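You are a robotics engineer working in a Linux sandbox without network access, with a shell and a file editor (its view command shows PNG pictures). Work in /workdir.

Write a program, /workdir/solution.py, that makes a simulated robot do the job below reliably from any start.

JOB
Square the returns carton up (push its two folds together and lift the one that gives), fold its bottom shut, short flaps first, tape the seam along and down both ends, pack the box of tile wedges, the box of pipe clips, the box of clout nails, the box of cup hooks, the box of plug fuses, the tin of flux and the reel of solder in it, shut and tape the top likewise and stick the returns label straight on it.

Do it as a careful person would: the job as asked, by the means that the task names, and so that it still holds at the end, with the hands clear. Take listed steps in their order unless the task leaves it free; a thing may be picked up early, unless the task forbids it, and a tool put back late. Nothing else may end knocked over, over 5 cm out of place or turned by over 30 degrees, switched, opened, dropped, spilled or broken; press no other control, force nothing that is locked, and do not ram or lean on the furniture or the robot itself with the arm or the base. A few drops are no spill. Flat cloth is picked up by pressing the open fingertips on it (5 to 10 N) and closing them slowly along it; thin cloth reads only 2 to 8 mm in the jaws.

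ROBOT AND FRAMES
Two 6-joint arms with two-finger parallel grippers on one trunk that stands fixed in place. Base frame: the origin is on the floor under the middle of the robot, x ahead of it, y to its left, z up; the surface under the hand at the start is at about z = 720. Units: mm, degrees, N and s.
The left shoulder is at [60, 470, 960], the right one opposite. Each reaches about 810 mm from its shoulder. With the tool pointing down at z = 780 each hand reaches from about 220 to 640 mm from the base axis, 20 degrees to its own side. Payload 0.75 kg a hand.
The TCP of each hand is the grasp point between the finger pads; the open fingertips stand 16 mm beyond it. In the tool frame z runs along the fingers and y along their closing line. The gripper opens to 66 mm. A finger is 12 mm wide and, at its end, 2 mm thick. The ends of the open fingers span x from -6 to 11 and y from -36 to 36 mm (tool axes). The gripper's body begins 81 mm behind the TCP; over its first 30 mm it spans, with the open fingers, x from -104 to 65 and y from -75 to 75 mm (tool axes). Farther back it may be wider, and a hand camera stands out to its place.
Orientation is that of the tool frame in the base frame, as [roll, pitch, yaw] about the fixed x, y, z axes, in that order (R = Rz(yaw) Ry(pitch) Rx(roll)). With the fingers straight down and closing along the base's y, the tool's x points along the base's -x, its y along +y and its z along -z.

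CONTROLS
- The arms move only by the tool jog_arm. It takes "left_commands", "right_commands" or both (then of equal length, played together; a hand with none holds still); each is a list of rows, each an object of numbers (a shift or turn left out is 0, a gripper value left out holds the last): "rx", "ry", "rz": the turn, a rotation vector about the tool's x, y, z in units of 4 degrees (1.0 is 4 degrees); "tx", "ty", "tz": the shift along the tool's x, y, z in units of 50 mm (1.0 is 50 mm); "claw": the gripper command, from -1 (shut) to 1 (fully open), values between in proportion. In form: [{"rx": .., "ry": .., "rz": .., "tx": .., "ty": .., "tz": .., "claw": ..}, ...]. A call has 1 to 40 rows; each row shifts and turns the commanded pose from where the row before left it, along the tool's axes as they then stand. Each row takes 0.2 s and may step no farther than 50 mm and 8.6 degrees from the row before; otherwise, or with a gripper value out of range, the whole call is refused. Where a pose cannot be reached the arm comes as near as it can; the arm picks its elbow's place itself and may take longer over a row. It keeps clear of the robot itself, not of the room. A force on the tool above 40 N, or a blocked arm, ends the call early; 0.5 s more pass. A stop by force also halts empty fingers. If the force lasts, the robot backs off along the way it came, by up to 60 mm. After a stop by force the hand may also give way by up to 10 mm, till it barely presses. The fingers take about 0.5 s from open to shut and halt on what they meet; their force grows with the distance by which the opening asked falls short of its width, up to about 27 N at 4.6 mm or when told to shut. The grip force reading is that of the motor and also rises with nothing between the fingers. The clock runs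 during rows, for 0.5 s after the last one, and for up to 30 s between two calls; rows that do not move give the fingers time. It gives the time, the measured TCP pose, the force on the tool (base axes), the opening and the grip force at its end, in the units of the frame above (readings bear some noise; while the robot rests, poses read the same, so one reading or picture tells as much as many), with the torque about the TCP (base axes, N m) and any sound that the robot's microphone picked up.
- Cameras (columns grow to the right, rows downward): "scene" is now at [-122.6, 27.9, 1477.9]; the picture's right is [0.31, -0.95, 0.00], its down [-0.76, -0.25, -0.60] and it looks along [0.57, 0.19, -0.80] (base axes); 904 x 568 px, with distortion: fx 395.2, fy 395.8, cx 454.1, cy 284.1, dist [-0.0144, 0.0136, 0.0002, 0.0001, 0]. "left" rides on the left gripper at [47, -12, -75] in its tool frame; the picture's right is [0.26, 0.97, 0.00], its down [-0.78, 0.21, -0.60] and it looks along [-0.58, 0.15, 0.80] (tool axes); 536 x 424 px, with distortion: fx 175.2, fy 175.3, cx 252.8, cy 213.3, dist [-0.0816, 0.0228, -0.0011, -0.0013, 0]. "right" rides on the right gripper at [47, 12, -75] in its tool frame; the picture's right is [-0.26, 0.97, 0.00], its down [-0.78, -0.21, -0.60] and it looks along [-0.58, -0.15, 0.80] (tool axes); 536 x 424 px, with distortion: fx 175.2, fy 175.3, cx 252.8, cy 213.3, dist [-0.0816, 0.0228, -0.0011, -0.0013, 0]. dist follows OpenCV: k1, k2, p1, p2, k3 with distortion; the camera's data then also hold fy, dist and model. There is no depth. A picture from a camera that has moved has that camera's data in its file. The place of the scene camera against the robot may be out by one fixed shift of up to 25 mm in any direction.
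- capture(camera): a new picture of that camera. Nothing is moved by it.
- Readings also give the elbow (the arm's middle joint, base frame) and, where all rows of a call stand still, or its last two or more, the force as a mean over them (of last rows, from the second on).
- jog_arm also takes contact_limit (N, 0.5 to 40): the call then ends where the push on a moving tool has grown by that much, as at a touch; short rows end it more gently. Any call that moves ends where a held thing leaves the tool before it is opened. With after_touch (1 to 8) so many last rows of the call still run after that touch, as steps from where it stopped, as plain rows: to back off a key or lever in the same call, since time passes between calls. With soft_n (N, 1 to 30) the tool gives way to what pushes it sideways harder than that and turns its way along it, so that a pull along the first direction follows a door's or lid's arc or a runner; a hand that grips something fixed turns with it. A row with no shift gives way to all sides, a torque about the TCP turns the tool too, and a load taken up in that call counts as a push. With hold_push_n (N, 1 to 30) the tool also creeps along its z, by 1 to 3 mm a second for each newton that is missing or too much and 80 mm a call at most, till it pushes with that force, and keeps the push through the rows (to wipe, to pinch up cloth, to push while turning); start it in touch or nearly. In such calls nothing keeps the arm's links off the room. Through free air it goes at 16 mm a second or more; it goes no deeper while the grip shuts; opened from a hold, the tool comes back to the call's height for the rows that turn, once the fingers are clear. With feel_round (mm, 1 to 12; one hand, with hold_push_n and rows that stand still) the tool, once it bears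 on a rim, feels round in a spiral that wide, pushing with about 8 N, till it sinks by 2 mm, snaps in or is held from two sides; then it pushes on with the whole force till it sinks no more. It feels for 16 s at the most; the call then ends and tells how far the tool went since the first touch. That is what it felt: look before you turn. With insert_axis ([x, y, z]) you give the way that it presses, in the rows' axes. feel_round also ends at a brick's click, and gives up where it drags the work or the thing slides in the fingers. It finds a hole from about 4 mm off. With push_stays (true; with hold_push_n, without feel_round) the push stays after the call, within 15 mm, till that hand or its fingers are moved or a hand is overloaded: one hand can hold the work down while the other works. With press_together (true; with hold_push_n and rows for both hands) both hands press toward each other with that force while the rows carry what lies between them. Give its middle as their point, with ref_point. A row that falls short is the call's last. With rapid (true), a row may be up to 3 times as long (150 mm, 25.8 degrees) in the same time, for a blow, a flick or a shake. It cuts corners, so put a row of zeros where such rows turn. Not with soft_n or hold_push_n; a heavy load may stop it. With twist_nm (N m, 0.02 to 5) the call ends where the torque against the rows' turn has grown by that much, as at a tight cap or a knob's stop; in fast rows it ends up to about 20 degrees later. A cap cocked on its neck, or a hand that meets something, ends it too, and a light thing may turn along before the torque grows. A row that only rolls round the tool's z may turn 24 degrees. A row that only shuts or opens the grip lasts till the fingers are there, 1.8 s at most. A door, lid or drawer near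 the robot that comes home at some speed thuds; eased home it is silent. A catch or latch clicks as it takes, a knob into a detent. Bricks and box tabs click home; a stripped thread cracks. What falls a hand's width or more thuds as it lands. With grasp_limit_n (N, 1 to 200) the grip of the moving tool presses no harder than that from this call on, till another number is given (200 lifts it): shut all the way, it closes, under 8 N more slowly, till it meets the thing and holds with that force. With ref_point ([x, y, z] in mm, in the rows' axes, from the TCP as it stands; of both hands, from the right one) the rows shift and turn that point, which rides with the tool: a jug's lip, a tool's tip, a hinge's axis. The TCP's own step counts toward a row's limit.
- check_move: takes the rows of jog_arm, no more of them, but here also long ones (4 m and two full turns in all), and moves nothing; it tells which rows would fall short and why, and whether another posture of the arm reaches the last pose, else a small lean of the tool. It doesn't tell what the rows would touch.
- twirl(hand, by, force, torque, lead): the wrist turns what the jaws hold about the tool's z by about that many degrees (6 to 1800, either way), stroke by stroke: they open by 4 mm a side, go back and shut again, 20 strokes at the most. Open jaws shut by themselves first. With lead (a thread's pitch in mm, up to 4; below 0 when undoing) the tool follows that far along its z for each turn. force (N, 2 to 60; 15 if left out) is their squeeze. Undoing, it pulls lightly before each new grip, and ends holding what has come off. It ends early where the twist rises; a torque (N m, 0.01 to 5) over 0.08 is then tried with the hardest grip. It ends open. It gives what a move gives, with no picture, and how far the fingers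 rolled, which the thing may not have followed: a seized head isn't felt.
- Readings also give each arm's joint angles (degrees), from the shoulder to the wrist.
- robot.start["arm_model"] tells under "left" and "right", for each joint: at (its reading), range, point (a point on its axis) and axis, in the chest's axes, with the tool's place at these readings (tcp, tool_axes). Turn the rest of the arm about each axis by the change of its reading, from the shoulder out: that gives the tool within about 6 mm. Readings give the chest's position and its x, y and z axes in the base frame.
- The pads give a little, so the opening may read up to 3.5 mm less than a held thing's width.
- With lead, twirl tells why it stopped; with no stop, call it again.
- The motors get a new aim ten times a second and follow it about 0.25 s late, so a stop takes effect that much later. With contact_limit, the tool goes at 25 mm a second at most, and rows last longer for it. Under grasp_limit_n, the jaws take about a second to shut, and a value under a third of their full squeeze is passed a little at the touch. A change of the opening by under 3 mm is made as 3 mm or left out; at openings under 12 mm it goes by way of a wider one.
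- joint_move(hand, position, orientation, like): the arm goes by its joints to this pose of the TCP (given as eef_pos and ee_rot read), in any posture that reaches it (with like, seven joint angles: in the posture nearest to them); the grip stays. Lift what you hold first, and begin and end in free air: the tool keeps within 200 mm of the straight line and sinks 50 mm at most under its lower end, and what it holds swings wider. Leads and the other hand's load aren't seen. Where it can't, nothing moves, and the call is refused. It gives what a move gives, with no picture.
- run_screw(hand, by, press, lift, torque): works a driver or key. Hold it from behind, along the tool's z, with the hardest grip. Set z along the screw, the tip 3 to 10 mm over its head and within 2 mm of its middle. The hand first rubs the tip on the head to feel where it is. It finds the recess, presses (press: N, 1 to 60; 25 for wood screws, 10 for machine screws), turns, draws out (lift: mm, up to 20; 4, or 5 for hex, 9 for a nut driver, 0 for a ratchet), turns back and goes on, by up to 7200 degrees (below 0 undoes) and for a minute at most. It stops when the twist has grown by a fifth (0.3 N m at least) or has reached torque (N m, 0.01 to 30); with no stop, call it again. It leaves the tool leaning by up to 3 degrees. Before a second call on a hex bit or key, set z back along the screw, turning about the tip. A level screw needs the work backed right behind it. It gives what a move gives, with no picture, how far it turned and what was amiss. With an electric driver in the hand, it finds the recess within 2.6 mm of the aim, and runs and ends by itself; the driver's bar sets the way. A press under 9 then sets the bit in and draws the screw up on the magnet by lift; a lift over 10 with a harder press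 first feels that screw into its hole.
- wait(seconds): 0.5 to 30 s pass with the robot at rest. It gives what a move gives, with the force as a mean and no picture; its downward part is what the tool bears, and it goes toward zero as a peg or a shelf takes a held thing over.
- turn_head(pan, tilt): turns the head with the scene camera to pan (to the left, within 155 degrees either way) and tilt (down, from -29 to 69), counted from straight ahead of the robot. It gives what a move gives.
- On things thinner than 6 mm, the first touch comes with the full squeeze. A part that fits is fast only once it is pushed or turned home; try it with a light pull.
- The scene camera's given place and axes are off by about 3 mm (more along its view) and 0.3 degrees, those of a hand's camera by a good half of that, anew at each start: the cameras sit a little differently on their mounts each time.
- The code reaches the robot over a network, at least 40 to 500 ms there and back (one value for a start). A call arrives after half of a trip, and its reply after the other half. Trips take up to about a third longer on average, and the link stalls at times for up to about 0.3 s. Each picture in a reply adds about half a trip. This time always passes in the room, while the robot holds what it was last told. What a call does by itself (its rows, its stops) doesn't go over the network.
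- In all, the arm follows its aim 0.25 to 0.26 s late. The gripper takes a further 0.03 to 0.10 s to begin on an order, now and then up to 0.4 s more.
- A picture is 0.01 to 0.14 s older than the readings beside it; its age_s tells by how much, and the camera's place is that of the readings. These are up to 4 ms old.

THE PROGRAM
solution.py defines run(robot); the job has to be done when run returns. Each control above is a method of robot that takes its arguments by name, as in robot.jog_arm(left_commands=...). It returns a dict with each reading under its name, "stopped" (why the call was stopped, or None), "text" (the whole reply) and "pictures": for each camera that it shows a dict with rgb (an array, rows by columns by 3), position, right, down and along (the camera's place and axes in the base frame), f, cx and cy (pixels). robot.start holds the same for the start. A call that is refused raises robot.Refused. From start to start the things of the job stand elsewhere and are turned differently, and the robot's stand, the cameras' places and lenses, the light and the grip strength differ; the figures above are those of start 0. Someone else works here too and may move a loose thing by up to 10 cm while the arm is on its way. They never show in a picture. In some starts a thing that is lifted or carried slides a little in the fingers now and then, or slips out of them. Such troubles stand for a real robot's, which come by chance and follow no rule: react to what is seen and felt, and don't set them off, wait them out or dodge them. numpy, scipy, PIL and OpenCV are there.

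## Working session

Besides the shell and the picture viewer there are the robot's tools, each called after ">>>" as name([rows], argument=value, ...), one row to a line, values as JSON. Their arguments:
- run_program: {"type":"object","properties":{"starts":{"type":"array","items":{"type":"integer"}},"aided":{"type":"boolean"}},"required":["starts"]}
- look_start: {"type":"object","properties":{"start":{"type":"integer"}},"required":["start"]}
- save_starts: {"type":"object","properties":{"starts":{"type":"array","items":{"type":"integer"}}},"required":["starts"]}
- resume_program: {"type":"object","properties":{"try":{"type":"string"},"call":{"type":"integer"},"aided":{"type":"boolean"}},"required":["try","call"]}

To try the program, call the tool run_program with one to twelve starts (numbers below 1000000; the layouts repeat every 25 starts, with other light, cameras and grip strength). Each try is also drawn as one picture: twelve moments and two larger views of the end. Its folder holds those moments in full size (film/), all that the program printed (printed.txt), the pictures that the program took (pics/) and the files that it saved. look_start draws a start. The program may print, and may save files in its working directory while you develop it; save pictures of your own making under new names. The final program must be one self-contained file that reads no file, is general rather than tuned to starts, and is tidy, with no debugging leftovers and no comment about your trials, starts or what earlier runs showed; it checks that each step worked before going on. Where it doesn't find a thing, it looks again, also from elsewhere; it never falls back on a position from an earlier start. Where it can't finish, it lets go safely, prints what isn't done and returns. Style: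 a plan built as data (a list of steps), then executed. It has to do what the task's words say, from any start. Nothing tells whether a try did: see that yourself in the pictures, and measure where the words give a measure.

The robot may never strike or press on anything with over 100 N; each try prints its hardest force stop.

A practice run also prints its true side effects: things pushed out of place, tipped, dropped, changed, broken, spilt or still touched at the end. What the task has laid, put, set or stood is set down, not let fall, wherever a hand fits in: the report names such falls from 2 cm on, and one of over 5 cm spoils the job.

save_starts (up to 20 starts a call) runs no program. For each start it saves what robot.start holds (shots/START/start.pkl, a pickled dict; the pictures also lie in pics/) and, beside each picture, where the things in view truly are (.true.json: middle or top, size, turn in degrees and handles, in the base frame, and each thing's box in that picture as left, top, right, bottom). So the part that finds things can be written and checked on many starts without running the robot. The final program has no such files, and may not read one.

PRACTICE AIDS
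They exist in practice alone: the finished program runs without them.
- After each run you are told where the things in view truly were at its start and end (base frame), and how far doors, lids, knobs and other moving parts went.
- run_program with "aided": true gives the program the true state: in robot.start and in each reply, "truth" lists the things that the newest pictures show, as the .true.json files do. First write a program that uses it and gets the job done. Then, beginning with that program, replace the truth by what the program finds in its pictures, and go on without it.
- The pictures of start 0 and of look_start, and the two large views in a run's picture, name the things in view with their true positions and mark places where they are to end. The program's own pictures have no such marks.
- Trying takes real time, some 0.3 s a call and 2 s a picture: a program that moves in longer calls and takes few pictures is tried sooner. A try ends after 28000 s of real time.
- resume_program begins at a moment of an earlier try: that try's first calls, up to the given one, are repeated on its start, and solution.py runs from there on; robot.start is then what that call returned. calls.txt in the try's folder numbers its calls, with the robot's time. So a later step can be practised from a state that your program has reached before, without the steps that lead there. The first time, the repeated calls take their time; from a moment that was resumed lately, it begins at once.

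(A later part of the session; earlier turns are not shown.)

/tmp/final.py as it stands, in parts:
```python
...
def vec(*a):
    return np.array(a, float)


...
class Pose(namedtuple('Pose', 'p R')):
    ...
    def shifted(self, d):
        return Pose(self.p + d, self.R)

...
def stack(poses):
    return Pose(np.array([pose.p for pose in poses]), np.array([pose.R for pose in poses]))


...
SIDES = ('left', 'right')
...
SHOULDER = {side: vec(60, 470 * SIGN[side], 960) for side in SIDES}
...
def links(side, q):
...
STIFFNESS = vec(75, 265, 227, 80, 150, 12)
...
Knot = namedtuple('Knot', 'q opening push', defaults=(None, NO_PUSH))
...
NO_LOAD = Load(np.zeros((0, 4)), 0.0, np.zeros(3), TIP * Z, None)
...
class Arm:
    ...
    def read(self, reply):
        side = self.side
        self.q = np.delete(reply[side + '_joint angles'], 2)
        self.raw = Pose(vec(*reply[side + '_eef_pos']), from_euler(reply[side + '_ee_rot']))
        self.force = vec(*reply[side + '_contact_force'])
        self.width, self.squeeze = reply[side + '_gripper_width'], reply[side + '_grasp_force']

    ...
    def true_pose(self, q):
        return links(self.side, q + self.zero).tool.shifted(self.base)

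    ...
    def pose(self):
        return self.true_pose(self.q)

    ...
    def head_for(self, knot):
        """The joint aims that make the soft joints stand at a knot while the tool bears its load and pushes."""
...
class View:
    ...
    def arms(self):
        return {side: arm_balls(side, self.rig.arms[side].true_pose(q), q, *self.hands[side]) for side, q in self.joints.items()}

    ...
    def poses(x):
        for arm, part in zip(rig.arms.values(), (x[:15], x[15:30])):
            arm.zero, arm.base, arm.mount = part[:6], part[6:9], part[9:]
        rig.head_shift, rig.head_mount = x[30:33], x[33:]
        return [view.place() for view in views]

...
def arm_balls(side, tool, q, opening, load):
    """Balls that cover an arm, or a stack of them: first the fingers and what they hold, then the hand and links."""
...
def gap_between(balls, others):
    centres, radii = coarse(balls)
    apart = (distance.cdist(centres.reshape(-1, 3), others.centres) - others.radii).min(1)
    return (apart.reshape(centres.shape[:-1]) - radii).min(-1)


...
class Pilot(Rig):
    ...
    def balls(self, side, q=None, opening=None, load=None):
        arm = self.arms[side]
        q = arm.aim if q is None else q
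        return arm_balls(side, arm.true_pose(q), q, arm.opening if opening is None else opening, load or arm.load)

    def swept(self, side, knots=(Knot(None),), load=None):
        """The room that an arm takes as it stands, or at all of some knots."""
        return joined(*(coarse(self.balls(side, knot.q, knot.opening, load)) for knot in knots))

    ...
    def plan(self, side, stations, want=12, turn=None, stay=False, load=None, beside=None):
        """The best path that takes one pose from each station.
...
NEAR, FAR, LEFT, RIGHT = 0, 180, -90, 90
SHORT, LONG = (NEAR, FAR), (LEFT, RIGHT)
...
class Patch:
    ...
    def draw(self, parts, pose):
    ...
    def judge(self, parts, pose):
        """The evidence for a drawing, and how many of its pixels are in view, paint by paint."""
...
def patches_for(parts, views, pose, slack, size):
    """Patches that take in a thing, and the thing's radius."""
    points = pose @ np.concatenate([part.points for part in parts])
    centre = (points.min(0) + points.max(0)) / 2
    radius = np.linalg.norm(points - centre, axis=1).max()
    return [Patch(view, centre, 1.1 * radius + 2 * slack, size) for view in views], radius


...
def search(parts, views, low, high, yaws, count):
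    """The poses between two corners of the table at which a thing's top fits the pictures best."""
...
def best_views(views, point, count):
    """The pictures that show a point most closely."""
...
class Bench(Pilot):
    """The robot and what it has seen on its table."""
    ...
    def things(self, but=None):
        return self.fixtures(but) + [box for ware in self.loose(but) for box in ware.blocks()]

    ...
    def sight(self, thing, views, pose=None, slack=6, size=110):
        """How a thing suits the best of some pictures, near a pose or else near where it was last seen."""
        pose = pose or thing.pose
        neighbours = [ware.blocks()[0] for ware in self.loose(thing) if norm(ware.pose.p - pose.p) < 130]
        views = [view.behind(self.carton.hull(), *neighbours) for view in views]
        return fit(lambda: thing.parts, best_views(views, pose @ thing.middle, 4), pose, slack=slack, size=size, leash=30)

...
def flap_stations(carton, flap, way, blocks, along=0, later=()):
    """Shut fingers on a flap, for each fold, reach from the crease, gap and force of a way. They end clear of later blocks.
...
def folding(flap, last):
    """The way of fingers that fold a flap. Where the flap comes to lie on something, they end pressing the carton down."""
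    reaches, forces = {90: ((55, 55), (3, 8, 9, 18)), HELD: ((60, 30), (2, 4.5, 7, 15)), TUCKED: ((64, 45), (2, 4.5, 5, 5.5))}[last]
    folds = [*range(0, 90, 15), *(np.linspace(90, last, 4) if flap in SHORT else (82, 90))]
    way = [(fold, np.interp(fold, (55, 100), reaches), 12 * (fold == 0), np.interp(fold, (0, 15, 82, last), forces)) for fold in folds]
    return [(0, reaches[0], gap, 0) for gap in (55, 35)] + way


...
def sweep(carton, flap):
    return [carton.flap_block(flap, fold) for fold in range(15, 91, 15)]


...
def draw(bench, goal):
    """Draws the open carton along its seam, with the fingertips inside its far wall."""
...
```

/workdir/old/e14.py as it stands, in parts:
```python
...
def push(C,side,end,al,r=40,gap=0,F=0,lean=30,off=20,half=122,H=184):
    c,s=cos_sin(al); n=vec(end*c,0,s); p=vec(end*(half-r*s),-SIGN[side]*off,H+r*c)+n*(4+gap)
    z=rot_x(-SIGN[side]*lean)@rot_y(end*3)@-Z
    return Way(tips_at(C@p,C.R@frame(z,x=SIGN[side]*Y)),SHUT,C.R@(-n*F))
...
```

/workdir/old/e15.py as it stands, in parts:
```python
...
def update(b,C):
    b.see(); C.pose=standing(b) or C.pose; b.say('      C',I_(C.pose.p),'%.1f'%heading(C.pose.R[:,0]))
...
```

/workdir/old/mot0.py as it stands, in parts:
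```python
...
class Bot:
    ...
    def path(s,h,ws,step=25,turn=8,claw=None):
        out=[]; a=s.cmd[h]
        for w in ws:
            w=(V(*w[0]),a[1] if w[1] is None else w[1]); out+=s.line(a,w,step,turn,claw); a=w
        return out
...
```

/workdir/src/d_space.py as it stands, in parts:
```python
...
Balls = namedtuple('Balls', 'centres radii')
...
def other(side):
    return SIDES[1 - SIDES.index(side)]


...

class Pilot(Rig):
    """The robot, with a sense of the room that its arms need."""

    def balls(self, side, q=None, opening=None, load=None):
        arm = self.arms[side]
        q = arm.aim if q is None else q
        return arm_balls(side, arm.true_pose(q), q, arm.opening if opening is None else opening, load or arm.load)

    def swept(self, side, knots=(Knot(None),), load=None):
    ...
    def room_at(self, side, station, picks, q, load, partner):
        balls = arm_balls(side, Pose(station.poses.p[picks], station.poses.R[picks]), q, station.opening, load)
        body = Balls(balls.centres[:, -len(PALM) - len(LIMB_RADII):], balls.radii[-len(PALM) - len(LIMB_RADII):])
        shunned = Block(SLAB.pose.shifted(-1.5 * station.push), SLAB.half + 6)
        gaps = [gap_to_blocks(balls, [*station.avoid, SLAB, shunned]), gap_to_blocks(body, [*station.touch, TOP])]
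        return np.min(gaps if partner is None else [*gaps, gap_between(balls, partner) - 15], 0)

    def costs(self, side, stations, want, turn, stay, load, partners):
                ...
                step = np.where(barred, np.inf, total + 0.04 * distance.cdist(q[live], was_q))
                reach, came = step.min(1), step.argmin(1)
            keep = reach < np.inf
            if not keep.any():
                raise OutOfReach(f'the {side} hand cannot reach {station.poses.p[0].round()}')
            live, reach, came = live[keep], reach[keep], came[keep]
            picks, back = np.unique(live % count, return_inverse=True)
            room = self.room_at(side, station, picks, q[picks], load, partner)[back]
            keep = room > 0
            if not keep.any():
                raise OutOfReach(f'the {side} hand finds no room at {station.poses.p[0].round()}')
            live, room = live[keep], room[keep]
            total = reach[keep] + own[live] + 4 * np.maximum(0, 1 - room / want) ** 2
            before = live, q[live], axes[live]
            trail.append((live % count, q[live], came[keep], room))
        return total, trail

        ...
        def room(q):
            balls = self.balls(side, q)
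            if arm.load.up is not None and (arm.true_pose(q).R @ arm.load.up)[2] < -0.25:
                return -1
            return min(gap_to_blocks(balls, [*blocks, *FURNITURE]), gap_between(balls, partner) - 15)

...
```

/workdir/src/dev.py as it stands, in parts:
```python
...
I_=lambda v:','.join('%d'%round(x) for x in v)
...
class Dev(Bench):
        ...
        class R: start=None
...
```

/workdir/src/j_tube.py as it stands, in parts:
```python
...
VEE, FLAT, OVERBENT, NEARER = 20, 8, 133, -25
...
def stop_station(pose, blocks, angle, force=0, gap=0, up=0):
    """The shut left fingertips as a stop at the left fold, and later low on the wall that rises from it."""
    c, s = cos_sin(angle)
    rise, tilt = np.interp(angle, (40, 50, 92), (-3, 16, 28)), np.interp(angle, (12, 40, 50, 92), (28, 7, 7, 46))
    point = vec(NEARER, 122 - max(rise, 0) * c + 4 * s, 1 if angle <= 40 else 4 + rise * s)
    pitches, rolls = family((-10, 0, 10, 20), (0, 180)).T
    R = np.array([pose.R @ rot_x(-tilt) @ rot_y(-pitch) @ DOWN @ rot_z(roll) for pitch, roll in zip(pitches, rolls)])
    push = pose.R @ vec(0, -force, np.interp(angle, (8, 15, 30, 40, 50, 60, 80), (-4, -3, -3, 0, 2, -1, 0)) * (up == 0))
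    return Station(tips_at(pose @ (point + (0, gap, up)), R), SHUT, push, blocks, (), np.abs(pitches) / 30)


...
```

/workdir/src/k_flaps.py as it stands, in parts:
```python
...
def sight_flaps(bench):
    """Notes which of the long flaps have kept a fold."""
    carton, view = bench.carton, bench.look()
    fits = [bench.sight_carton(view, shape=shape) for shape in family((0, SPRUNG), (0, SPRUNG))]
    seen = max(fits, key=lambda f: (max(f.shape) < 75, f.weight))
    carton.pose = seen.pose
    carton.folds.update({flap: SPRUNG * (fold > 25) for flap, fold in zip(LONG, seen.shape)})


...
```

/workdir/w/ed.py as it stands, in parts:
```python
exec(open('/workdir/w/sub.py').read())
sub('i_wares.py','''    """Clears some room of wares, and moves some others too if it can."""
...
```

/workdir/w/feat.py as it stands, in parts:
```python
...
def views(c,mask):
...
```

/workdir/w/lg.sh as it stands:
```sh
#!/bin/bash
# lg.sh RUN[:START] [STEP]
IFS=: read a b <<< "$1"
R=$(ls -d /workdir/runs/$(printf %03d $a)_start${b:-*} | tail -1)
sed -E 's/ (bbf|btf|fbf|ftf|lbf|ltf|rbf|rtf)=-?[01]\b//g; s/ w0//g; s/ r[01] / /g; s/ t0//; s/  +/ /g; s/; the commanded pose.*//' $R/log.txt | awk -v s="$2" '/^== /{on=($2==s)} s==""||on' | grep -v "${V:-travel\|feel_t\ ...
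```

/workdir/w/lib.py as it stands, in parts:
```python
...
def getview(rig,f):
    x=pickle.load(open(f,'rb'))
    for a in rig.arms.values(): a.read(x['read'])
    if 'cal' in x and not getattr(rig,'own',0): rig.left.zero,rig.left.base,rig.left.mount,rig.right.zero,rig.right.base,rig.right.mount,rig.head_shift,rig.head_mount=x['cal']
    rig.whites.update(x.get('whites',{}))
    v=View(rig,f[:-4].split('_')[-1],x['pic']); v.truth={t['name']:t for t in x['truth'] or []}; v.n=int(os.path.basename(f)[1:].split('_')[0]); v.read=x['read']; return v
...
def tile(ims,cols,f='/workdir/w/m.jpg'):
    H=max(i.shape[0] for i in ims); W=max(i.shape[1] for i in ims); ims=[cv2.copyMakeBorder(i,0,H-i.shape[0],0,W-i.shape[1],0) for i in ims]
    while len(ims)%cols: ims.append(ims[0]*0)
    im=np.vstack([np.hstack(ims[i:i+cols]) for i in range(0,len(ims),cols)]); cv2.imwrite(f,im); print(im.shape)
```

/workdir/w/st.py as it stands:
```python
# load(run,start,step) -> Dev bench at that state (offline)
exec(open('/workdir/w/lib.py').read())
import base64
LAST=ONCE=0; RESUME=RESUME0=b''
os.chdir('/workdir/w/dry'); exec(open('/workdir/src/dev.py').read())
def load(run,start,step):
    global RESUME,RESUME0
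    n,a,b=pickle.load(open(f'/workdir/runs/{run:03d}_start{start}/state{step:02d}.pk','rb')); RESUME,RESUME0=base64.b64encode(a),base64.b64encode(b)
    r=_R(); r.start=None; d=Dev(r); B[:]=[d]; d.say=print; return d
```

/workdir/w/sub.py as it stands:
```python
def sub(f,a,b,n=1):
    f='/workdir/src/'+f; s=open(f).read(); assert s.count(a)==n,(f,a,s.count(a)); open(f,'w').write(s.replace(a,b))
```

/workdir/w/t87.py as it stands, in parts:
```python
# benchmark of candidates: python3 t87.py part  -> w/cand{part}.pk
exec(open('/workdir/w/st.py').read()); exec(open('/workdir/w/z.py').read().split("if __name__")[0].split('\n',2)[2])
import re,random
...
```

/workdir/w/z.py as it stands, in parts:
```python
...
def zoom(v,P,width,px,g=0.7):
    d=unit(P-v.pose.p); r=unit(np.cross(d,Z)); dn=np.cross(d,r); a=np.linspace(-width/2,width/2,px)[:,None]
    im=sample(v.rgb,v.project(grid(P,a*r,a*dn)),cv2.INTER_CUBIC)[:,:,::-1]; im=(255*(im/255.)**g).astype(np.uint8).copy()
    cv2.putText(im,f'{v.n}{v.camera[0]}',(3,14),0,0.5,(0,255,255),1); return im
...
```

```bash
cd /workdir; cat > w/t92.py <<'E'
# gap between commanded arms while the left hand folds the top's long flap
exec(open('/workdir/w/st.py').read())
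import glob,ast
for d in sorted(glob.glob('/workdir/runs/11[12]_*')):
    run,start=int(d[14:17]),int(d.split('start')[1])
    if not os.path.exists(d+'/state16.pk'): continue
    b=load(run,start,16); L=open(d+'/log.txt').read()
    n=re.search(r'(\d+) hold_far_flap R',L).group(1)
    t=[l for l in open(d+'/texts.txt') if l.startswith(n+' ')][0]
    q={s:np.delete(ast.literal_eval(re.search(s+r'_joint angles: (\[.*?\])',t).group(1)),2) for s in SIDES}
    for s in SIDES: a=b.arms[s]; a.q=a.aim=q[s]; a.opening=0
    ro=b.right.head_for(Knot(q['right'],None,-18*Z)); c=b.carton; c.folds.update(dict.fromkeys(SHORT,90))
    for along in (-45,-30,-15,0):
        try: p=b.plan('left',flap_stations(c,LEFT,folding(LEFT,90),b.things(),along,sweep(c,RIGHT)),turn=15); break
        except OutOfReach: pass
    raw=lambda s,q:arm_balls(s,links(s,q).tool,q,0,NO_LOAD)
    o=[];R=raw('right',ro)
    for k in p.knots:
        lo=b.left.head_for(k); o.append('%.0f/%.0f'%(gap_between(b.balls('left',k.q,0),b.swept('right')),gap_between(raw('left',lo),R)))
    print(run,start,along,'R',I_(b.right.pose.p),I_(b.right.pose.R[:,2]*10),I_(b.right.pose.R[:,0]*10),' '.join(o[2:]))
E
python3 w/t92.py
```

```text
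111 176 -30 R 471,-125,819 -2,1,-10 4,9,0 43/35 29/22 21/11 20/9 19/21 21/31 26/34 31/42
111 177 -30 R 469,-123,820 -2,1,-10 4,9,0 42/33 29/20 19/8 18/10 17/22 19/28 25/34 31/41
111 178 -30 R 474,-127,818 -2,1,-10 5,9,0 43/36 29/9 21/3 19/10 18/14 23/16 26/22 31/27
111 179 -30 R 471,-129,819 -2,1,-10 4,9,0 44/34 30/16 21/6 19/12 19/18 24/25 27/27 33/32
111 180 -30 R 469,-127,819 -2,1,-10 5,9,0 44/35 29/23 20/10 19/20 20/21 22/27 27/32 33/41
111 181 -30 R 472,-129,820 -2,1,-10 4,9,0 46/27 30/16 20/6 21/10 22/11 24/22 29/27 35/38
111 182 -30 R 471,-125,818 -2,1,-10 4,9,0 44/36 30/20 21/8 20/10 19/23 22/24 25/29 32/37
111 183 -30 R 472,-129,819 -2,1,-10 4,9,0 46/40 31/30 22/18 22/29 22/25 24/35 28/39 35/47
111 184 -30 R 472,-120,819 -2,1,-10 4,9,0 42/33 28/11 20/2 18/3 18/10 20/22 24/29 30/35
112 191 -30 R 475,-123,820 -2,1,-10 4,9,0 45/34 29/22 20/11 20/12 21/14 23/29 26/20 33/43
112 199 -15 R 475,-122,820 -2,1,-10 4,9,0 37/38 36/6 30/-2 29/0 31/8 32/21 33/16 41/28
112 213 -30 R 472,-128,819 -2,1,-10 4,9,0 44/28 30/11 21/2 19/8 20/0 22/20 27/22 33/26
112 215 -30 R 466,-126,819 -2,1,-10 4,9,0 35/42 31/18 25/7 24/10 23/19 26/24 29/27 39/43
112 217 -30 R 474,-126,817 -2,1,-10 4,9,0 45/35 31/4 22/-3 20/6 20/8 23/15 27/19 33/28
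112 218 -30 R 464,-127,820 -2,1,-10 4,9,0 35/45 30/26 24/17 23/20 23/25 25/33 29/38 38/48
112 220 -30 R 474,-122,819 -2,1,-10 4,9,0 43/37 29/15 20/9 19/15 20/12 22/22 26/26 31/34
112 221 -30 R 470,-123,817 -2,1,-10 4,9,0 43/26 30/9 21/4 17/11 17/3 20/14 24/18 30/23
112 222 -30 R 474,-128,820 -2,1,-10 5,9,0 44/37 28/9 19/-0 20/1 20/10 25/22 27/24 33/33
112 223 -30 R 473,-128,819 -2,1,-10 4,9,0 44/28 29/7 20/-2 19/11 19/14 24/16 26/20 32/22
```

```bash
cd /workdir; python3 - <<'E'
exec(open('/workdir/w/sub.py').read())
sub('d_space.py','''        return np.min(gaps if partner is None else [*gaps, gap_between(balls, partner) - 15], 0)
''','''        if partner is not None:
            gaps.append(gap_between(balls, partner) - 15)
        if partner is not None and station.push[:2].any():
            gaps.append(gap_between(Balls(balls.centres + lead(side, station), balls.radii), partner) - 4)
        return np.min(gaps, 0)
''')
sub('d_space.py','''class Pilot(Rig):''','''def lead(side, station):
    """How far the command runs ahead of a pushing hand, by the soft waist. The robot checks the command for room."""
    lever = np.cross(Z, station.poses.p[0] - SHOULDER[side])
    return lever * (lever @ station.push) / (1000 * STIFFNESS[0])


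class Pilot(Rig):''')
sub('j_tube.py','''    point = vec(NEARER, 122 - max(rise, 0) * c + 4 * s, 1 if angle <= 40 else 4 + rise * s)''','''    point = vec(NEARER, 122 - max(rise, 0) * c + 4 * s, 4 + rise * s if angle > 40 else 1 if force else 2.5)''')
sub('j_tube.py','''(-4, -3, -3, 0, 2, -1, 0)) * (up == 0))''','''(-3, -3, -3, 0, 2, -1, 0)) * (force > 0))''')
E
python3 w/t92.py
```

```text
111 176 -30 R 471,-125,819 -2,1,-10 4,9,0 43/35 29/22 21/11 19/16 19/18 21/31 26/34 31/42
111 177 -30 R 469,-123,820 -2,1,-10 4,9,0 42/33 29/20 19/8 17/18 17/24 22/31 25/34 31/41
111 178 -30 R 474,-127,818 -2,1,-10 5,9,0 43/36 29/9 21/3 19/10 18/14 23/16 26/22 31/27
111 179 -30 R 471,-129,819 -2,1,-10 4,9,0 44/34 30/16 21/6 19/12 19/18 24/25 27/27 33/32
111 180 -30 R 469,-127,819 -2,1,-10 5,9,0 44/35 29/23 20/10 19/20 20/21 22/27 27/32 33/41
111 181 -30 R 472,-129,820 -2,1,-10 4,9,0 46/27 30/16 20/6 21/10 22/11 24/22 29/27 35/38
111 182 -30 R 471,-125,818 -2,1,-10 4,9,0 44/36 30/20 21/8 19/18 19/22 22/24 25/29 32/37
111 183 -30 R 472,-129,819 -2,1,-10 4,9,0 46/40 31/30 22/18 22/29 22/25 24/35 28/39 35/47
111 184 -30 R 472,-120,819 -2,1,-10 4,9,0 42/33 28/11 20/2 17/3 18/7 20/22 24/29 30/35
112 191 -30 R 475,-123,820 -2,1,-10 4,9,0 45/34 29/22 20/11 20/12 21/14 23/29 26/20 33/43
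112 199 -15 R 475,-122,820 -2,1,-10 4,9,0 37/38 36/6 30/-2 29/0 31/8 32/21 33/16 41/28
112 213 -30 R 472,-128,819 -2,1,-10 4,9,0 44/28 30/11 21/2 19/8 20/0 22/20 27/22 33/26
112 215 -30 R 466,-126,819 -2,1,-10 4,9,0 47/39 31/21 21/12 23/17 23/18 26/23 29/26 36/40
112 217 -30 R 474,-126,817 -2,1,-10 4,9,0 45/35 31/4 22/-3 20/6 20/8 23/15 27/19 33/28
112 218 -30 R 464,-127,820 -2,1,-10 4,9,0 46/43 30/28 20/17 22/24 22/27 25/32 28/37 35/48
112 220 -30 R 474,-122,819 -2,1,-10 4,9,0 43/37 29/15 20/9 19/15 20/12 22/22 26/26 31/34
112 221 -30 R 470,-123,817 -2,1,-10 4,9,0 43/26 30/9 21/4 17/11 17/3 20/14 24/18 30/23
112 222 -30 R 474,-128,820 -2,1,-10 5,9,0 44/37 28/9 19/-0 20/1 20/10 25/22 27/24 33/33
112 223 -30 R 473,-128,819 -2,1,-10 4,9,0 44/28 29/7 20/-2 19/11 19/14 24/16 26/20 32/22
```

```bash
cd /workdir; python3 - <<'E'
exec(open('/workdir/w/sub.py').read())
sub('d_space.py','''        if partner is not None:
            gaps.append(gap_between(balls, partner) - 15)
        if partner is not None and station.push[:2].any():
            gaps.append(gap_between(Balls(balls.centres + lead(side, station), balls.radii), partner) - 4)
        return np.min(gaps, 0)
''','''        return np.min(gaps if partner is None else [*gaps, gap_between(balls, partner) - 15], 0)

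    def commanded_gap(self, side, station, q):
        """The gap to the other arm as the robot checks it: uncalibrated, and with the command ahead of a pushing hand."""
        mate, lever = self.arms[other(side)], np.cross(Z, station.poses.p[0] - SHOULDER[side])
        tools = stack([links(side, a).tool for a in q]).shifted(lever * (lever @ station.push) / (1000 * STIFFNESS[0]))
        return gap_between(arm_balls(side, tools, q, station.opening, NO_LOAD),
                           arm_balls(mate.side, mate.sent, mate.order, mate.opening, NO_LOAD))
''')
sub('d_space.py','''def lead(side, station):
    """How far the command runs ahead of a pushing hand, by the soft waist. The robot checks the command for room."""
    lever = np.cross(Z, station.poses.p[0] - SHOULDER[side])
    return lever * (lever @ station.push) / (1000 * STIFFNESS[0])


''','')
sub('d_space.py','''            keep = room > 0
''','''            if partner is not None and station.push[:2].any():
                room = np.minimum(room, self.commanded_gap(side, station, q[live]))
            keep = room > 0
''')
sub('k_flaps.py','SPRUNG * (fold > 25)','SPRUNG * (fold > 35)')
s=open('w/t92.py').read().replace("c=b.carton;","b.right.order=ro; b.right.sent=links('right',ro).tool; t0=time.time(); c=b.carton;").replace("' '.join(o[2:]))","' '.join(o[2:]),I_(b.left.true_pose(p.knots[4].q).R[:,2]*10),'%.1fs'%(time.time()-t0))").replace("I_(b.right.pose.R[:,2]*10),I_(b.right.pose.R[:,0]*10),","")
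open('w/t92.py','w').write(s)
E
python3 w/t92.py; grep -h -A5 "fold_long_flap\|travel" runs/11[12]_*/log.txt | grep -E "carton .* -> .* -?[0-9]+,-?[0-9]+ q" | awk '{print $5,$6}' | head -0
```

```text
111 176 -30 R 471,-125,819 43/35 29/22 21/11 20/9 19/21 21/31 26/34 31/42 5,-1,-9 0.5s
111 177 -30 R 469,-123,820 42/33 29/20 19/8 18/10 17/22 19/28 25/34 31/41 5,-1,-9 0.4s
111 178 -30 R 474,-127,818 43/36 29/9 21/3 19/10 18/14 23/16 26/22 31/27 5,-1,-9 0.3s
111 179 -30 R 471,-129,819 44/34 30/16 21/6 19/12 19/18 24/25 27/27 33/32 5,-1,-9 0.4s
111 180 -30 R 469,-127,819 44/35 29/23 20/10 19/20 20/21 22/27 27/32 33/41 5,-1,-9 0.4s
111 181 -30 R 472,-129,820 46/27 30/16 20/6 21/10 22/11 24/22 29/27 35/38 5,-1,-9 0.4s
111 182 -30 R 471,-125,818 44/36 30/20 21/8 20/10 19/23 22/24 25/29 32/37 5,-1,-9 0.4s
111 183 -30 R 472,-129,819 46/40 31/30 22/18 22/29 22/25 24/35 28/39 35/47 5,-1,-9 0.5s
111 184 -30 R 472,-120,819 42/33 28/11 16/-1 17/5 18/7 20/22 24/29 30/35 6,-1,-8 0.4s
112 191 -30 R 475,-123,820 45/34 29/22 20/11 20/12 21/14 23/29 26/20 33/43 5,-1,-9 0.6s
112 199 -15 R 475,-122,820 45/33 30/8 23/-1 29/2 29/9 31/18 33/19 38/36 5,-1,-9 0.5s
112 213 -30 R 472,-128,819 44/28 30/11 21/2 19/6 19/7 24/17 27/14 33/26 5,-1,-9 0.3s
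112 215 -30 R 466,-126,819 35/42 31/18 25/7 24/10 23/19 26/24 29/27 39/43 5,-1,-9 0.3s
112 217 -30 R 474,-126,817 45/35 31/4 19/8 19/9 19/14 23/15 27/24 33/28 6,-1,-8 0.3s
112 218 -30 R 464,-127,820 35/45 30/26 24/17 23/20 23/25 25/33 29/38 38/48 5,-1,-9 0.3s
112 220 -30 R 474,-122,819 43/37 29/15 20/9 19/15 20/12 22/22 26/26 31/34 5,-1,-9 0.4s
112 221 -30 R 470,-123,817 43/26 30/9 21/4 17/11 17/3 20/14 24/18 30/23 5,-1,-9 0.2s
112 222 -15 R 474,-128,820 39/47 37/11 35/3 34/4 36/14 36/23 38/26 45/38 5,-1,-9 0.5s
112 223 -30 R 473,-128,819 44/28 29/7 16/8 19/10 19/14 24/16 26/20 32/22 6,-1,-8 0.4s
```

```bash
cd /workdir; V='travel\|^ \[' W=170 w/lg.sh 112:223 0 | head -24; V='travel\|^ \[' W=170 w/lg.sh 107:173 0 | head -14; V='travel\|^ \[[0-9]*[lr]\|grip\|carton' W=150 w/lg.sh 112:199 6 | head -34
```

```text
== 0 find the things n=0 t=0 cpu=0
 calibrated 12834
 carton 412,-28,-5 -> 401,-20,-5 0 q0.93
 find returns label 25 638,-264,1 q0.66 m1.40 p0.80 err 0,-3,0
 find tape gun 25 332,-396,2 q0.63 m1.34 p0.69 err -2,0,0
 find box of tile wedges 25 337,375,72 q0.53 m1.18 p0.69 err 6,2,0
 leads box of pipe clips 25 ['268,270,151 q0.51 m0.81 p0.17 s1.00', '367,239,117 q0.48 m0.44 p-0.31 s1.00']
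 leads box of pipe clips 33 ['269,269,151 q0.59 m0.84 p0.11 s1.00', '252,239,151 q0.21 m0.58 p0.02 s1.00']
!! find the things: the box of pipe clips is nowhere to be seen
 calibrated 13535
 carton 408,-32,-5 -> 400,-21,-6 0 q0.93
 find returns label 25 637,-267,1 q0.64 m1.36 p0.79 err -1,-6,0
 find tape gun 25 330,-399,2 q0.59 m1.30 p0.71 err -4,-3,0
 find box of tile wedges 25 337,373,71 q0.55 m1.22 p0.70 err 6,0,-1
 find box of pipe clips 25 268,268,152 q0.54 m1.04 p0.31 err 3,-2,-1
 leads box of clout nails 25 ['368,236,116 q0.71 m0.97 p0.03 s1.00', '339,221,117 q0.36 m0.45 p-0.19 s1.00']
 find box of clout nails 25 368,236,117 q0.75 m1.29 p0.42 err 5,-2,-1
 find box of cup hooks 25 587,238,126 q0.64 m1.16 p0.35 err 6,-6,-1
 find box of plug fuses 25 483,235,29 q0.71 m1.46 p0.63 err 5,-3,-1
 find tin of flux 25 529,336,135 q0.73 m1.34 p0.70 err 7,-5,0
 find reel of solder 25 618,55,99 q0.84 m1.57 p0.81 err 3,-5,0
 carton 400,-21,-6 -> 399,-21,-6 0 q0.92
== 0 find the things n=0 t=0 cpu=1
 calibrated 13721
 carton 408,-32,-5 -> 401,-22,-5 0 q0.93
 find returns label 25 638,-266,1 q0.60 m1.31 p0.79 err 0,-5,0
 find tape gun 25 332,-399,2 q0.63 m1.34 p0.70 err -2,-3,0
 find box of tile wedges 25 338,374,73 q0.58 m1.28 p0.71 err 7,1,1
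 leads box of pipe clips 25 ['269,268,152 q0.48 m0.81 p0.18 s1.00', '369,236,117 q0.47 m0.43 p-0.32 s1.00']
 leads box of pipe clips 33 ['269,268,151 q0.53 m0.94 p0.08 s1.00', '285,298,152 q0.39 m0.79 p-0.05 s1.00']
!! find the things: the box of pipe clips is nowhere to be seen
 calibrated 14798
 carton 408,-32,-5 -> 401,-21,-5 0 q0.94
 find returns label 25 638,-265,2 q0.64 m1.38 p0.80 err 0,-4,1
 find tape gun 25 332,-398,2 q0.67 m1.38 p0.69 err -2,-2,0
 find box of tile wedges 25 338,375,72 q0.57 m1.27 p0.71 err 7,2,0
== 6 tape the bottom n=191 t=617 cpu=78
 [192s] C 409,9,856 y163 t90 bbf=53 bw=92 lbf=92
195 tape L 304,-48,918 e -1,1,-2 F 0,-2,17 w66
 hand sees tape gun q0.64 253,-522,3 -> 255,-520,3 err -2,1,1
202 take_gun R 304,-517,740 e -2,0,0 F -6,1,11 w50
204 take_gun R 329,-516,809 e -2,0,-2 F 0,-2,-7 w22
 [205s] C 409,10,856 y163 t90 bbf=90 bw=92 fbf=90 rbf=90 rw=88
 [208s] bbf=90 bw=92 fbf=90 lbf=92 rbf=90 rw=88
209 start_tape R 523,-100,1044 e -5,5,-6 r2 F 10,3,-4 w22
210 start_tape R 518,-99,1046 e -4,4,-5 F 10,3,-4 w22
211 start_tape R 512,-97,1046 e -4,5,-6 F 11,3,-4 w22
212 start_tape R 509,-98,1048 e -1,3,-4 F 10,1,-5 w22
213 start_tape R 506,-99,1049 e 1,0,-4 F 12,3,-4 w22
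214 start_tape R 502,-99,1049 e 3,-2,-4 F 13,1,-5 w23
216 start_tape R 378,-52,1091 e -3,1,-4 F 3,4,4 w22 heard:rip
217 tape L 277,45,967 e 0,1,0 F 1,-4,-2 w66
220 tape L 420,-2,926 e 0,0,3 F 2,0,20
222 end_tape R 98,21,978 e 8,-3,-5 F -5,1,-1 w21 heard:snap
223 bear R 98,20,976 e 2,-1,-7 F -8,5,-4 w21
224 roll_down R 100,20,963 e 4,-2,-4 F -6,2,-1 w21
225 roll_down R 100,19,940 e 4,-2,-5 F -6,2,0 w21
227 end_tape R 149,14,1122 e 1,0,-2 F -1,1,-6 w20
228 tape L 419,-2,986 e -2,0,0 F 1,0,-3
232 put_back R 306,-520,740 e 2,-1,0 F -1,1,5 w20
233 put_back R 306,-520,740 e 3,-1,0 F 0,1,5 w20
235 put_back R 295,-520,816 e 0,-1,-2 F 2,-1,-3 w50
 [237s] C 409,-3,856 y170 t90 bbf=49 bw=88 lbf=92 rbf=90
 cover 0.31
!! tape the bottom: the tape does not cover the seam
 [238s] C 409,-3,856 y170 t90 bbf=49 bw=88 lbf=92 rbf=90
241 tape L 319,-74,919 e -1,0,-1 F 1,-2,17 w66
 hand sees tape gun q0.69 264,-526,3 -> 264,-526,5 err -3,2,2
248 take_gun R 314,-523,740 e -1,-1,-1 F -9,2,16 w50
250 take_gun R 339,-521,808 e 0,0,-3 F -1,-1,-7 w22
```

```bash
cd /workdir; cat src/g_eyes.py | sed -n 1,205p; sed -n 1,56p src/f_looks.py
```

```text
# ---------------------------------------------------------------- finding things

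TABLE_GRID = grid(vec(300, -420, TABLE), np.arange(0, 750, 8)[:, None] * Y, np.arange(0, 380, 8)[:, None] * X)


def table_colour(views):
    colours = np.concatenate([sample(view.rgb, view.project(TABLE_GRID)).reshape(-1, 3) for view in views]).astype(float)
    grey = colours[colours.max(1) < 1.4 * colours.min(1)]
    return np.median(grey[grey[:, 1] > 0.55 * np.percentile(grey[:, 1], 90)], 0)


def unhidden(view):
    """Which pixels of a picture show neither the arms nor the robot's slab."""
    height, width = view.rgb.shape[:2]
    ground = view.on_level(np.mgrid[2:width:4, 2:height:4].T, SLAB.pose.p[2] + SLAB.half[2])
    free = (ground[..., 0] > SLAB.pose.p[0] + SLAB.half[0] + 4) | (view.pose.p[0] > 175)
    free = cv2.resize(free.astype(np.uint8), (width, height), interpolation=cv2.INTER_NEAREST)
    for side, (centres, radii) in view.arms.items():
        local = view.pose.local(centres)
        sizes = view.matrix[0, 0] * (radii + 4) * np.linalg.norm(local, axis=1) / np.maximum(local[:, 2], 1) ** 2
        some = slice(2 * len(FINGER) if side == view.camera else None)
        for pixel, size in zip(view.project(centres)[some], sizes[some]):
            if pixel[0] > -999 and size < 200:
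                cv2.circle(free, pixel.round().astype(int).tolist(), round(size), 0, -1)
    if view.camera in SIDES:
        free[int(0.8 * height):] = 0
    return free


class Samples:
    """The colours that a picture shows at some points."""

    def __init__(self, view, points):
        pixels = view.project(points)
        self.seen = sample(view.free, pixels, cv2.INTER_NEAREST).astype(np.float32)
        for box in view.screens:
            self.seen[screens(box, view.pose.p, points)] = 0
        red, green, blue = np.moveaxis(np.log((sample(view.rgb, pixels) + np.float32(4)) / np.float32(view.white + 4)), -1, 0)
        self.red, self.blue, self.light = red - green, blue - green, (red + green + blue) / 3

    def unshaded(self, size):
        """A grid of samples with their brightness taken against the bare table, in squares of so many of them."""
        plain = (self.seen > 0) & (np.hypot(self.red, self.blue) < 0.25)
        if size < len(plain):
            coarse = np.where(plain, self.light, -1)[::4, ::4]
            table = cv2.resize(ndimage.percentile_filter(coarse, 85, size // 4), plain.shape[::-1])
        else:
            table = np.percentile(self.light[plain], 70) if plain.mean() > 0.05 else 0
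        self.light -= np.clip(table, -1, 0.3)
        return self

    def likeness(self, name):
        paint = PAINTS[name]
        strength = (self.red * paint.red + self.blue * paint.blue) / (paint.red ** 2 + paint.blue ** 2 + 1e-9)
        strength = np.clip(strength, paint.weakest, paint.strongest)
        spread = 0.07 + 0.15 * np.hypot(self.red, self.blue) + 0.04 * np.maximum(-self.light, 0)
        off = np.hypot(self.red - strength * paint.red, self.blue - strength * paint.blue) / spread
        shade = (self.light - np.clip(self.light, paint.darkest, paint.lightest)) / 0.2
        return np.exp(-off ** 2 - shade ** 2)

    def evidence(self, name):
        """From 1 where the paint shows to -1 where something else does; 0 where nothing can be told."""
        if name is None:
            return 0 * self.seen
        if name in PAINTS:
            return self.seen * (2 * self.likeness(name) - 1)
        middle, span = SHADES[name]
        shade = (self.light - middle) / span
        if name in ('dark', 'sooty'):
            shade = np.minimum(shade, 3.5 - 10 * np.hypot(self.red, self.blue))
        return self.seen * np.clip(shade, -1, 1)


class Patch:
    """A picture redrawn as seen straight toward a spot, to hold drawings of a thing against."""

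    def __init__(self, view, centre, radius, size):
        self.pose = Pose(view.pose.p, frame(centre - view.pose.p, x=view.pose.R[:, 0] + 0.01))
        depth = norm(centre - view.pose.p)
        span = min(radius / depth, 1.4)
        ticks = np.linspace(-span, span, size)[:, None] * depth
        self.samples = Samples(view, grid(centre, ticks * self.pose.R[:, 0], ticks * self.pose.R[:, 1])).unshaded(size)
        self.size, self.scale = size, (size - 1) / 2 / span
        self.names, self.maps = [None], self.samples.evidence(None).reshape(1, -1)

    def draw(self, parts, pose):
        canvas, eye = np.zeros((self.size, self.size), np.uint8), pose.local(self.pose.p)
        local = (self.pose.inverse() @ pose) @ np.concatenate([part.points for part in parts])
        pixels = (16 * (self.scale * local[:, :2] / np.maximum(local[:, 2:], 10) + (self.size - 1) / 2)).astype(np.int32)
        for paint, points, facing in parts:
            outline, pixels = pixels[:len(points)], pixels[len(points):]
            if paint not in self.names:
                self.names.append(paint)
                self.maps = np.vstack([self.maps, self.samples.evidence(paint).ravel()])
            if facing is None or (eye - points[0]) @ facing > 0:
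                cv2.fillConvexPoly(canvas, cv2.convexHull(outline), self.names.index(paint), shift=4)
        return canvas.ravel()

    def judge(self, parts, pose):
        """The evidence for a drawing, and how many of its pixels are in view, paint by paint."""
        canvas = self.draw(parts, pose)
        inside = np.flatnonzero(canvas)
        paints = canvas[inside]
        return np.array([np.bincount(paints, weights, len(self.names))[1:]
                         for weights in (self.maps[paints, inside], self.samples.seen.ravel()[inside], None)])


POOR = 0.15
Fit = namedtuple('Fit', 'pose shape quality merit proof seen weight')


def patches_for(parts, views, pose, slack, size):
    """Patches that take in a thing, and the thing's radius."""
    points = pose @ np.concatenate([part.points for part in parts])
    centre = (points.min(0) + points.max(0)) / 2
    radius = np.linalg.norm(points - centre, axis=1).max()
    return [Patch(view, centre, 1.1 * radius + 2 * slack, size) for view in views], radius


def verdict(patches, parts, pose, shape=()):
    """How well a drawing suits some patches: its quality goes by the worst paint and its merit by all of them.

    A paint that hardly shows counts for little, and the quality allows for those that show in patches only.
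    The proof is how clearly the first paint does show."""
    evidence, seen, total = np.array([patch.judge(parts, pose) for patch in patches]).swapaxes(0, 1)
    doubt = 0.04 * seen.sum() + 1
    marks = (evidence.sum(0) + doubt / 2) / (seen.sum(0) + doubt)
    return Fit(pose, tuple(shape), (marks + 0.45 * np.isin(patches[0].names[1:], PATCHY)).min(), marks.mean() + marks.min(),
               evidence[:, 0].sum() / (seen[:, 0].sum() + doubt), (seen.sum(1) / (total.sum(1) + 1)).max(),
               evidence.sum(1) @ [patch.scale ** -2 for patch in patches])


def sure(seen):
    """Whether a Fit leaves no doubt that the thing is there."""
    return seen.seen > 0.5 and seen.quality > POOR and seen.merit > 0.6 and seen.proof > 0.25


def fit(parts_of, views, pose, shape=(), slack=12, size=150, leash=math.inf):
    """The pose in a given one's level, and the shape numbers, at which a thing's drawing suits the pictures best."""
    patches, radius = patches_for(parts_of(*shape), views, pose, slack, size)

    def misfit(x):
        evidence = sum(patch.judge(parts_of(*x[3:]), pose @ slid(*x[:3]))[0].sum() for patch in patches)
        return 1000 * max(norm(x[:2]) - leash, 0) - evidence

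    x = vec(0, 0, 0, *shape)
    for step in (slack, slack / 3):
        simplex = x + step * np.vstack([0 * x, np.diag([1, 1, 60 / radius] + [0.5] * len(shape))])
        x = optimize.minimize(misfit, x, method='Nelder-Mead', options={'initial_simplex': simplex, 'xatol': 0.25, 'fatol': 1e9}).x
    return verdict(patches, parts_of(*x[3:]), pose @ slid(*x[:3]), x[3:])


def top_view(parts):
    """Spots of a thing as seen from above, and of the table round it: paint, x, y and height."""
    tops = [(part, cv2.convexHull(part.points[:, :2].astype(np.float32))) for part in parts
            if part.facing is None or part.facing[2] > 0]
    points = np.concatenate([part.points for part in parts])[:, :2]
    low, high = points.min(0), points.max(0)
    pitch = math.sqrt(np.prod(high - low) / 70)
    spots = []
    for x, y in itertools.product(*(np.linspace(a - 1.5 * pitch, b + 1.5 * pitch, round((b - a) / pitch) + 4)
                                    for a, b in zip(low, high))):
        depths = [cv2.pointPolygonTest(hull, (x, y), True) for _, hull in tops]
        over = [part for (part, _), depth in zip(tops, depths) if depth >= 0]
        if over and over[-1].paint:
            spots.append((over[-1].paint, x, y, over[-1].points[:, 2].max()))
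        elif not over and -2 * pitch < max(depths) < -0.9 * pitch:
            spots.append(('table', x, y, 0))
    return spots


def search(parts, views, low, high, yaws, count):
    """The poses between two corners of the table at which a thing's top fits the pictures best."""
    spots, cell = top_view(parts), 4
    border = math.ceil(max(math.hypot(x, y) for _, x, y, _ in spots) / cell)
    rows, columns = (math.ceil((b - a) / cell) for a, b in zip(low, high))
    plane = grid(vec(*low, TABLE), cell * np.arange(-border, columns + border)[:, None] * Y,
                 cell * np.arange(-border, rows + border)[:, None] * X)
    maps = {}
    for height in {spot[3] for spot in spots}:
        samples = [Samples(view, plane + height * Z).unshaded(36) for view in views]
        for paint in {spot[0] for spot in spots if spot[3] == height}:
            mean = sum(s.evidence(paint) for s in samples) / (0.5 + sum(s.seen for s in samples))
            weight = (0.25 if paint in ('table', 'light') else 1) / sum(spot[0] == paint for spot in spots) ** 0.7
            maps[paint, height] = weight * cv2.blur(mean, (2, 2))
    scores = np.zeros((len(yaws), rows, columns), np.float32)
    for score, yaw in zip(scores, yaws):
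        for paint, x, y, height in spots:
            i, j = border + np.round(rot_z(yaw)[:2, :2] @ (x, y) / cell).astype(int)
            score += maps[paint, height][i:i + rows, j:j + columns]
    best = scores.max(0)
    peaks = sorted(np.argwhere(best == ndimage.maximum_filter(best, 9)).tolist(), key=lambda at: -best[at[0], at[1]])
    return [on_table(low[0] + cell * i, low[1] + cell * j, yaws[scores[:, i, j].argmax()]) for i, j in peaks[:count]]


def best_views(views, point, count):
    """The pictures that show a point most closely."""
    def detail(view):
        around = point + family((-25, 25), (-25, 25), (0,))
        steep = -unit(point - view.pose.p)[2]
        return Samples(view, around).seen.mean() ** 2 * steep * view.matrix[0, 0] / norm(point - view.pose.p)

    return sorted(views, key=detail)[-count:]


# ---------------------------------------------------------------- what things look like

# A paint is a hue (log red and log blue over green), and ranges of its strength and of its log brightness,
# all against the colour of the table.
Paint = namedtuple('Paint', 'red blue weakest strongest darkest lightest')
PAINTS = {
    'table': Paint(0, 0, 0, 0, -0.55, 0.15), 'grey': Paint(0, 0, 0, 0, -1, 0.5),
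    'card': Paint(0.2, -0.29, 0.7, 2.6, -2.4, 0.1), 'tape': Paint(0.4, -0.62, 0.3, 1.3, -1.8, 0.3),
    'yellow': Paint(0.18, -1, 0.5, 1.4, -1.6, 0), 'blue': Paint(-0.54, 0.52, 0.45, 1.6, -1.9, 0),
    'orange': Paint(0.62, -0.55, 0.6, 1.5, -1.7, 0), 'green': Paint(-0.6, -0.2, 0.4, 1.6, -1.9, 0),
    'purple': Paint(0.23, 0.55, 0.45, 1.5, -2, 0), 'red': Paint(1, -0.03, 0.3, 1.4, -1.8, 0.2)}
PATCHY = ('grey', 'light', 'print', 'yellow', 'blue', 'orange', 'green', 'purple')
# A shade is the log brightness at which it begins, and how much farther it is beyond doubt.
SHADES = {'pale': (-0.18, 0.35), 'print': (-0.35, 0.35), 'light': (-0.5, 0.25),
          'dim': (-0.22, -0.42), 'dark': (-0.5, -0.35), 'sooty': (-0.3, -0.35)}
Part = namedtuple('Part', 'paint points facing', defaults=(None,))


def drum(x, y, radius, zs):
    return np.array([[x + radius * c, y + radius * s, z] for c, s in map(cos_sin, range(0, 360, 20)) for z in zs])


def corners(box):
    return box.pose @ (family((-1, 1), (-1, 1), (-1, 1)) * box.half)


def plate(length, width, z):
    return family((-length / 2, length / 2), (-width / 2, width / 2), (z,))


def box_parts(size, paint):
    """A small box: coloured ends, and a white top and sides with a dark band along them."""
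    length, width, top = size
    ends = (-length / 2, length / 2)
    return [Part(paint, family(ends, (-width / 2, width / 2), (0, top))),
            *(Part(name, family(ends, (s * width / 2,), (f * top, top - f * top)), s * Y)
              for s in (1, -1) for name, f in ((None, 0), ('dim', 0.3))),
            Part(None, plate(length, width, top), Z), Part('pale', plate(length - 4, width - 4, top), Z),
            Part(None, plate(length, 0.52 * width, top), Z), Part('dim', plate(length, 0.4 * width, top), Z)]


def tin_parts(size, paint):
    radius, top = size[0] / 2, size[2]
    return [Part(paint, drum(0, 0, radius, (0, top - 6))), Part(None, drum(0, 0, radius, (top - 6, top))),
            Part('grey', drum(0, 0, radius - 2, (top,))), Part(None, plate(37, 22, top), Z), Part(paint, plate(33, 17, top), Z)]


def reel_parts(size, paint):
    """A reel is told from a shadow by its label and by lighter spots all round it."""
    radius, top = size[0] / 2, size[2]
    return [Part(paint, drum(0, 0, radius, (0, 2))),
            *(Part('light', drum(*(radius + 12) * vec(*cos_sin(bearing)), 6, (0,))) for bearing in range(0, 360, 45)),
            Part(None, drum(0, 0, radius - 3, (2, top - 2))), Part(paint, drum(0, 0, radius, (top - 2, top))),
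            Part(None, plate(42, 19, top)), Part('print', plate(38, 14, top))]
```

```bash
cd /workdir; cat w/z.py | head -30; ls runs/112_start223/*.pkl | sed -n 24,40p | xargs -n1 basename | tr '\n' ' '; cat w/t89.py
```

```text
# z.py RUN[:start] cols px width point|gun|left|right pats... : upright zoomed views -> w/m.jpg ; a pat like 5:216 switches the start
exec(open('/workdir/w/lib.py').read())
def zoom(v,P,width,px,g=0.7):
    d=unit(P-v.pose.p); r=unit(np.cross(d,Z)); dn=np.cross(d,r); a=np.linspace(-width/2,width/2,px)[:,None]
    im=sample(v.rgb,v.project(grid(P,a*r,a*dn)),cv2.INTER_CUBIC)[:,:,::-1]; im=(255*(im/255.)**g).astype(np.uint8).copy()
    cv2.putText(im,f'{v.n}{v.camera[0]}',(3,14),0,0.5,(0,255,255),1); return im
if __name__=='__main__':
    run,cols,px,width,pt=sys.argv[1],int(sys.argv[2]),int(sys.argv[3]),float(sys.argv[4]),sys.argv[5]; rig=fakerig(); ims=[]
    rn,_,st=run.partition(':')
    for pat in sys.argv[6:]:
        if ':' in pat: st,pat=pat.split(':')
        d=f'/workdir/runs/{int(rn):03d}_start{st}' if st else int(rn)
        for v in getviews(rig,d,'%03d_*'%int(pat) if pat.isdigit() else pat):
            if pt.startswith('gun'):
                P=rig.right.true_pose(v.joints['right'])@tips_at((60,0,-22),rot_y(-32)@DOWN).inverse()@(225,-24,0)
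            elif pt in SIDES: P=rig.arms[pt].true_pose(v.joints[pt])@(0,0,16)
            else: P=vec(*map(float,pt.split(',')))
            ims.append(zoom(v,P,width,px))
    tile(ims,cols)
c053_right.pkl c055_right.pkl c057_scene.pkl c059_left.pkl c062_left.pkl c065_left.pkl c068_left.pkl c071_left.pkl c074_left.pkl c077_right.pkl c080_right.pkl c083_left.pkl c086_left.pkl c089_scene.pkl c091_left.pkl c093_left.pkl c095_left.pkl # recall of leads on saved views: python3 t89.py part
exec(open('/workdir/w/st.py').read())
import re
part=int(sys.argv[1]); dirs=[d for r in(106,104,97,95) for d in sorted(glob.glob(f'/workdir/runs/{r:03d}_start*'))]
seen=set(); dd=[]
for d in dirs:
    s=int(d.split('start')[1])
    if s not in seen: seen.add(s); dd.append(d)
from collections import Counter
N=Counter()
def test(b,th,views,t,tag):
    keep=th.pose; th.pose=None; L=Bench.leads(b,th,views,None); th.pose=keep
    k='none' if not L else None
    if L:
        f=b.sight(th,views,L[0].pose); ok=[t is not None and norm((l.pose.p-t)[:2])<20 for l in L[:2]]
        k=('sure' if sure(f) and sure(L[0]) else 'lead') if ok[0] else 'FALSE' if sure(f) else 'second' if any(ok) else 'falselead'
    kind='gone' if t is None else tag[2][:5]; N[kind,k]+=1
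    if k=="FALSE" or kind=="surve" and k not in("sure","lead") or kind=='scene' and k in('none','falselead'): print(tag,th.name,k,t,[P_(f.pose)+' q%.2f m%.2f p%.2f s%.2f'%f[2:6] for f in L[:2]],flush=True)
for d in dd[part::2]:
    run,start=int(d.split('/')[-1][:3]),int(d.split('start')[1]); log=open(d+'/log.txt').read(); steps={int(a):int(n) for a,n in re.findall(r'^== (\d+) .* n=(\d+)',log,re.M)}
    if 1 not in steps: continue
    b=load(run,start,1); fs=[f for f in sorted(glob.glob(d+'/c*.pkl')) if int(os.path.basename(f)[1:4])<=57]
    b.own=1; views=[getview(b,f) for f in fs[1:]]; views=views[-1:]+views[:-1]
    things=(b.label,b.gun,*b.wares); P={t:t.pose for t in things}
    for t in things: t.pose=None
    for th in things:
        test(b,th,views,P[th].p.round(),(run,start,'survey')); th.pose=P[th]
    for st in (8,15):
        if st+1 not in steps: continue
        b=load(run,start,st); b.own=1; fs=[f for f in sorted(glob.glob(d+'/c*.pkl')) if steps[st]<int(os.path.basename(f)[1:4])<=steps[st+1]]
        sc=getview(b,[f for f in fs if 'scene' in f][0])
        for th in (b.gun,*b.wares): test(b,th,[sc],None if getattr(th,'slot',0) else th.pose.p.round(),(run,start,f'scene{st}'))
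print(sorted(N.items()))
```

```bash
cd /workdir; cat > w/t93.py <<'E'
exec(open('/workdir/w/st.py').read())
exec(open('/workdir/w/z.py').read().split("if __name__")[0].split('\n',2)[2])
run,start,num=map(int,sys.argv[1:4]); d=f'/workdir/runs/{run:03d}_start{start}'
b=load(run,start,1); fs=[f for f in sorted(glob.glob(d+'/c*.pkl')) if int(os.path.basename(f)[1:4])<=57]
b.own=0; views=[getview(b,f) for f in fs[1:]]; w=b.wares[num]; ims=[]
print(views[0].white if 0 else b.whites)
for v in best_views(views,w.pose@w.middle,4)+[views[-1]]:
    f=Bench.sight(b,w,[v]); p=patches_for(w.parts,[v],f.pose,6,110)[0][0]; j=p.judge(w.parts,f.pose)
    print(v.n,v.camera,'q%.2f m%.2f p%.2f s%.2f'%f[2:6],p.names[1:],j.round().tolist())
    c=p.draw(w.parts,f.pose)==1; S=p.samples; print('   end pixels red,blue,light',*[np.percentile(x.ravel()[c],(20,50,80)).round(2) for x in (S.red,S.blue,S.light)] if c.any() else '')
    ims.append(zoom(v,w.pose@w.middle,200,240))
tile(ims,5)
E
python3 w/t93.py 112 223 1
```

```text
{'scene': array([112., 109., 103.]), 'left': array([126., 120., 112.]), 'right': array([137., 126., 115.])}
8 left q0.44 m1.01 p0.00 s0.27 ['blue', 'dim', 'pale'] [[0.0, 151.0, 243.0], [0.0, 361.0, 292.0], [0.0, 1252.0, 1122.0]]
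   end pixels red,blue,light
18 left q0.04 m-0.30 p-0.50 s1.00 ['blue', 'dim', 'pale'] [[-271.0, 197.0, 535.0], [440.0, 1152.0, 938.0], [440.0, 1152.0, 938.0]]
   end pixels red,blue,light [-0.19 -0.    0.02] [-0.01  0.02  0.29] [-0.8  -0.35 -0.29]
24 left q0.44 m1.05 p0.00 s0.92 ['blue', 'dim', 'pale'] [[0.0, 515.0, 959.0], [0.0, 1225.0, 1024.0], [0.0, 1350.0, 1089.0]]
   end pixels red,blue,light
57 scene q0.57 m1.27 p0.52 s1.00 ['blue', 'dim', 'pale'] [[168.0, 761.0, 749.0], [232.0, 1384.0, 867.0], [235.0, 1384.0, 867.0]]
   end pixels red,blue,light [-0.46 -0.38 -0.23] [0.3  0.42 0.47] [-1.07 -0.98 -0.86]
57 scene q0.57 m1.27 p0.52 s1.00 ['blue', 'dim', 'pale'] [[168.0, 761.0, 749.0], [232.0, 1384.0, 867.0], [235.0, 1384.0, 867.0]]
   end pixels red,blue,light [-0.46 -0.38 -0.23] [0.3  0.42 0.47] [-1.07 -0.98 -0.86]
(240, 1200, 3)
```

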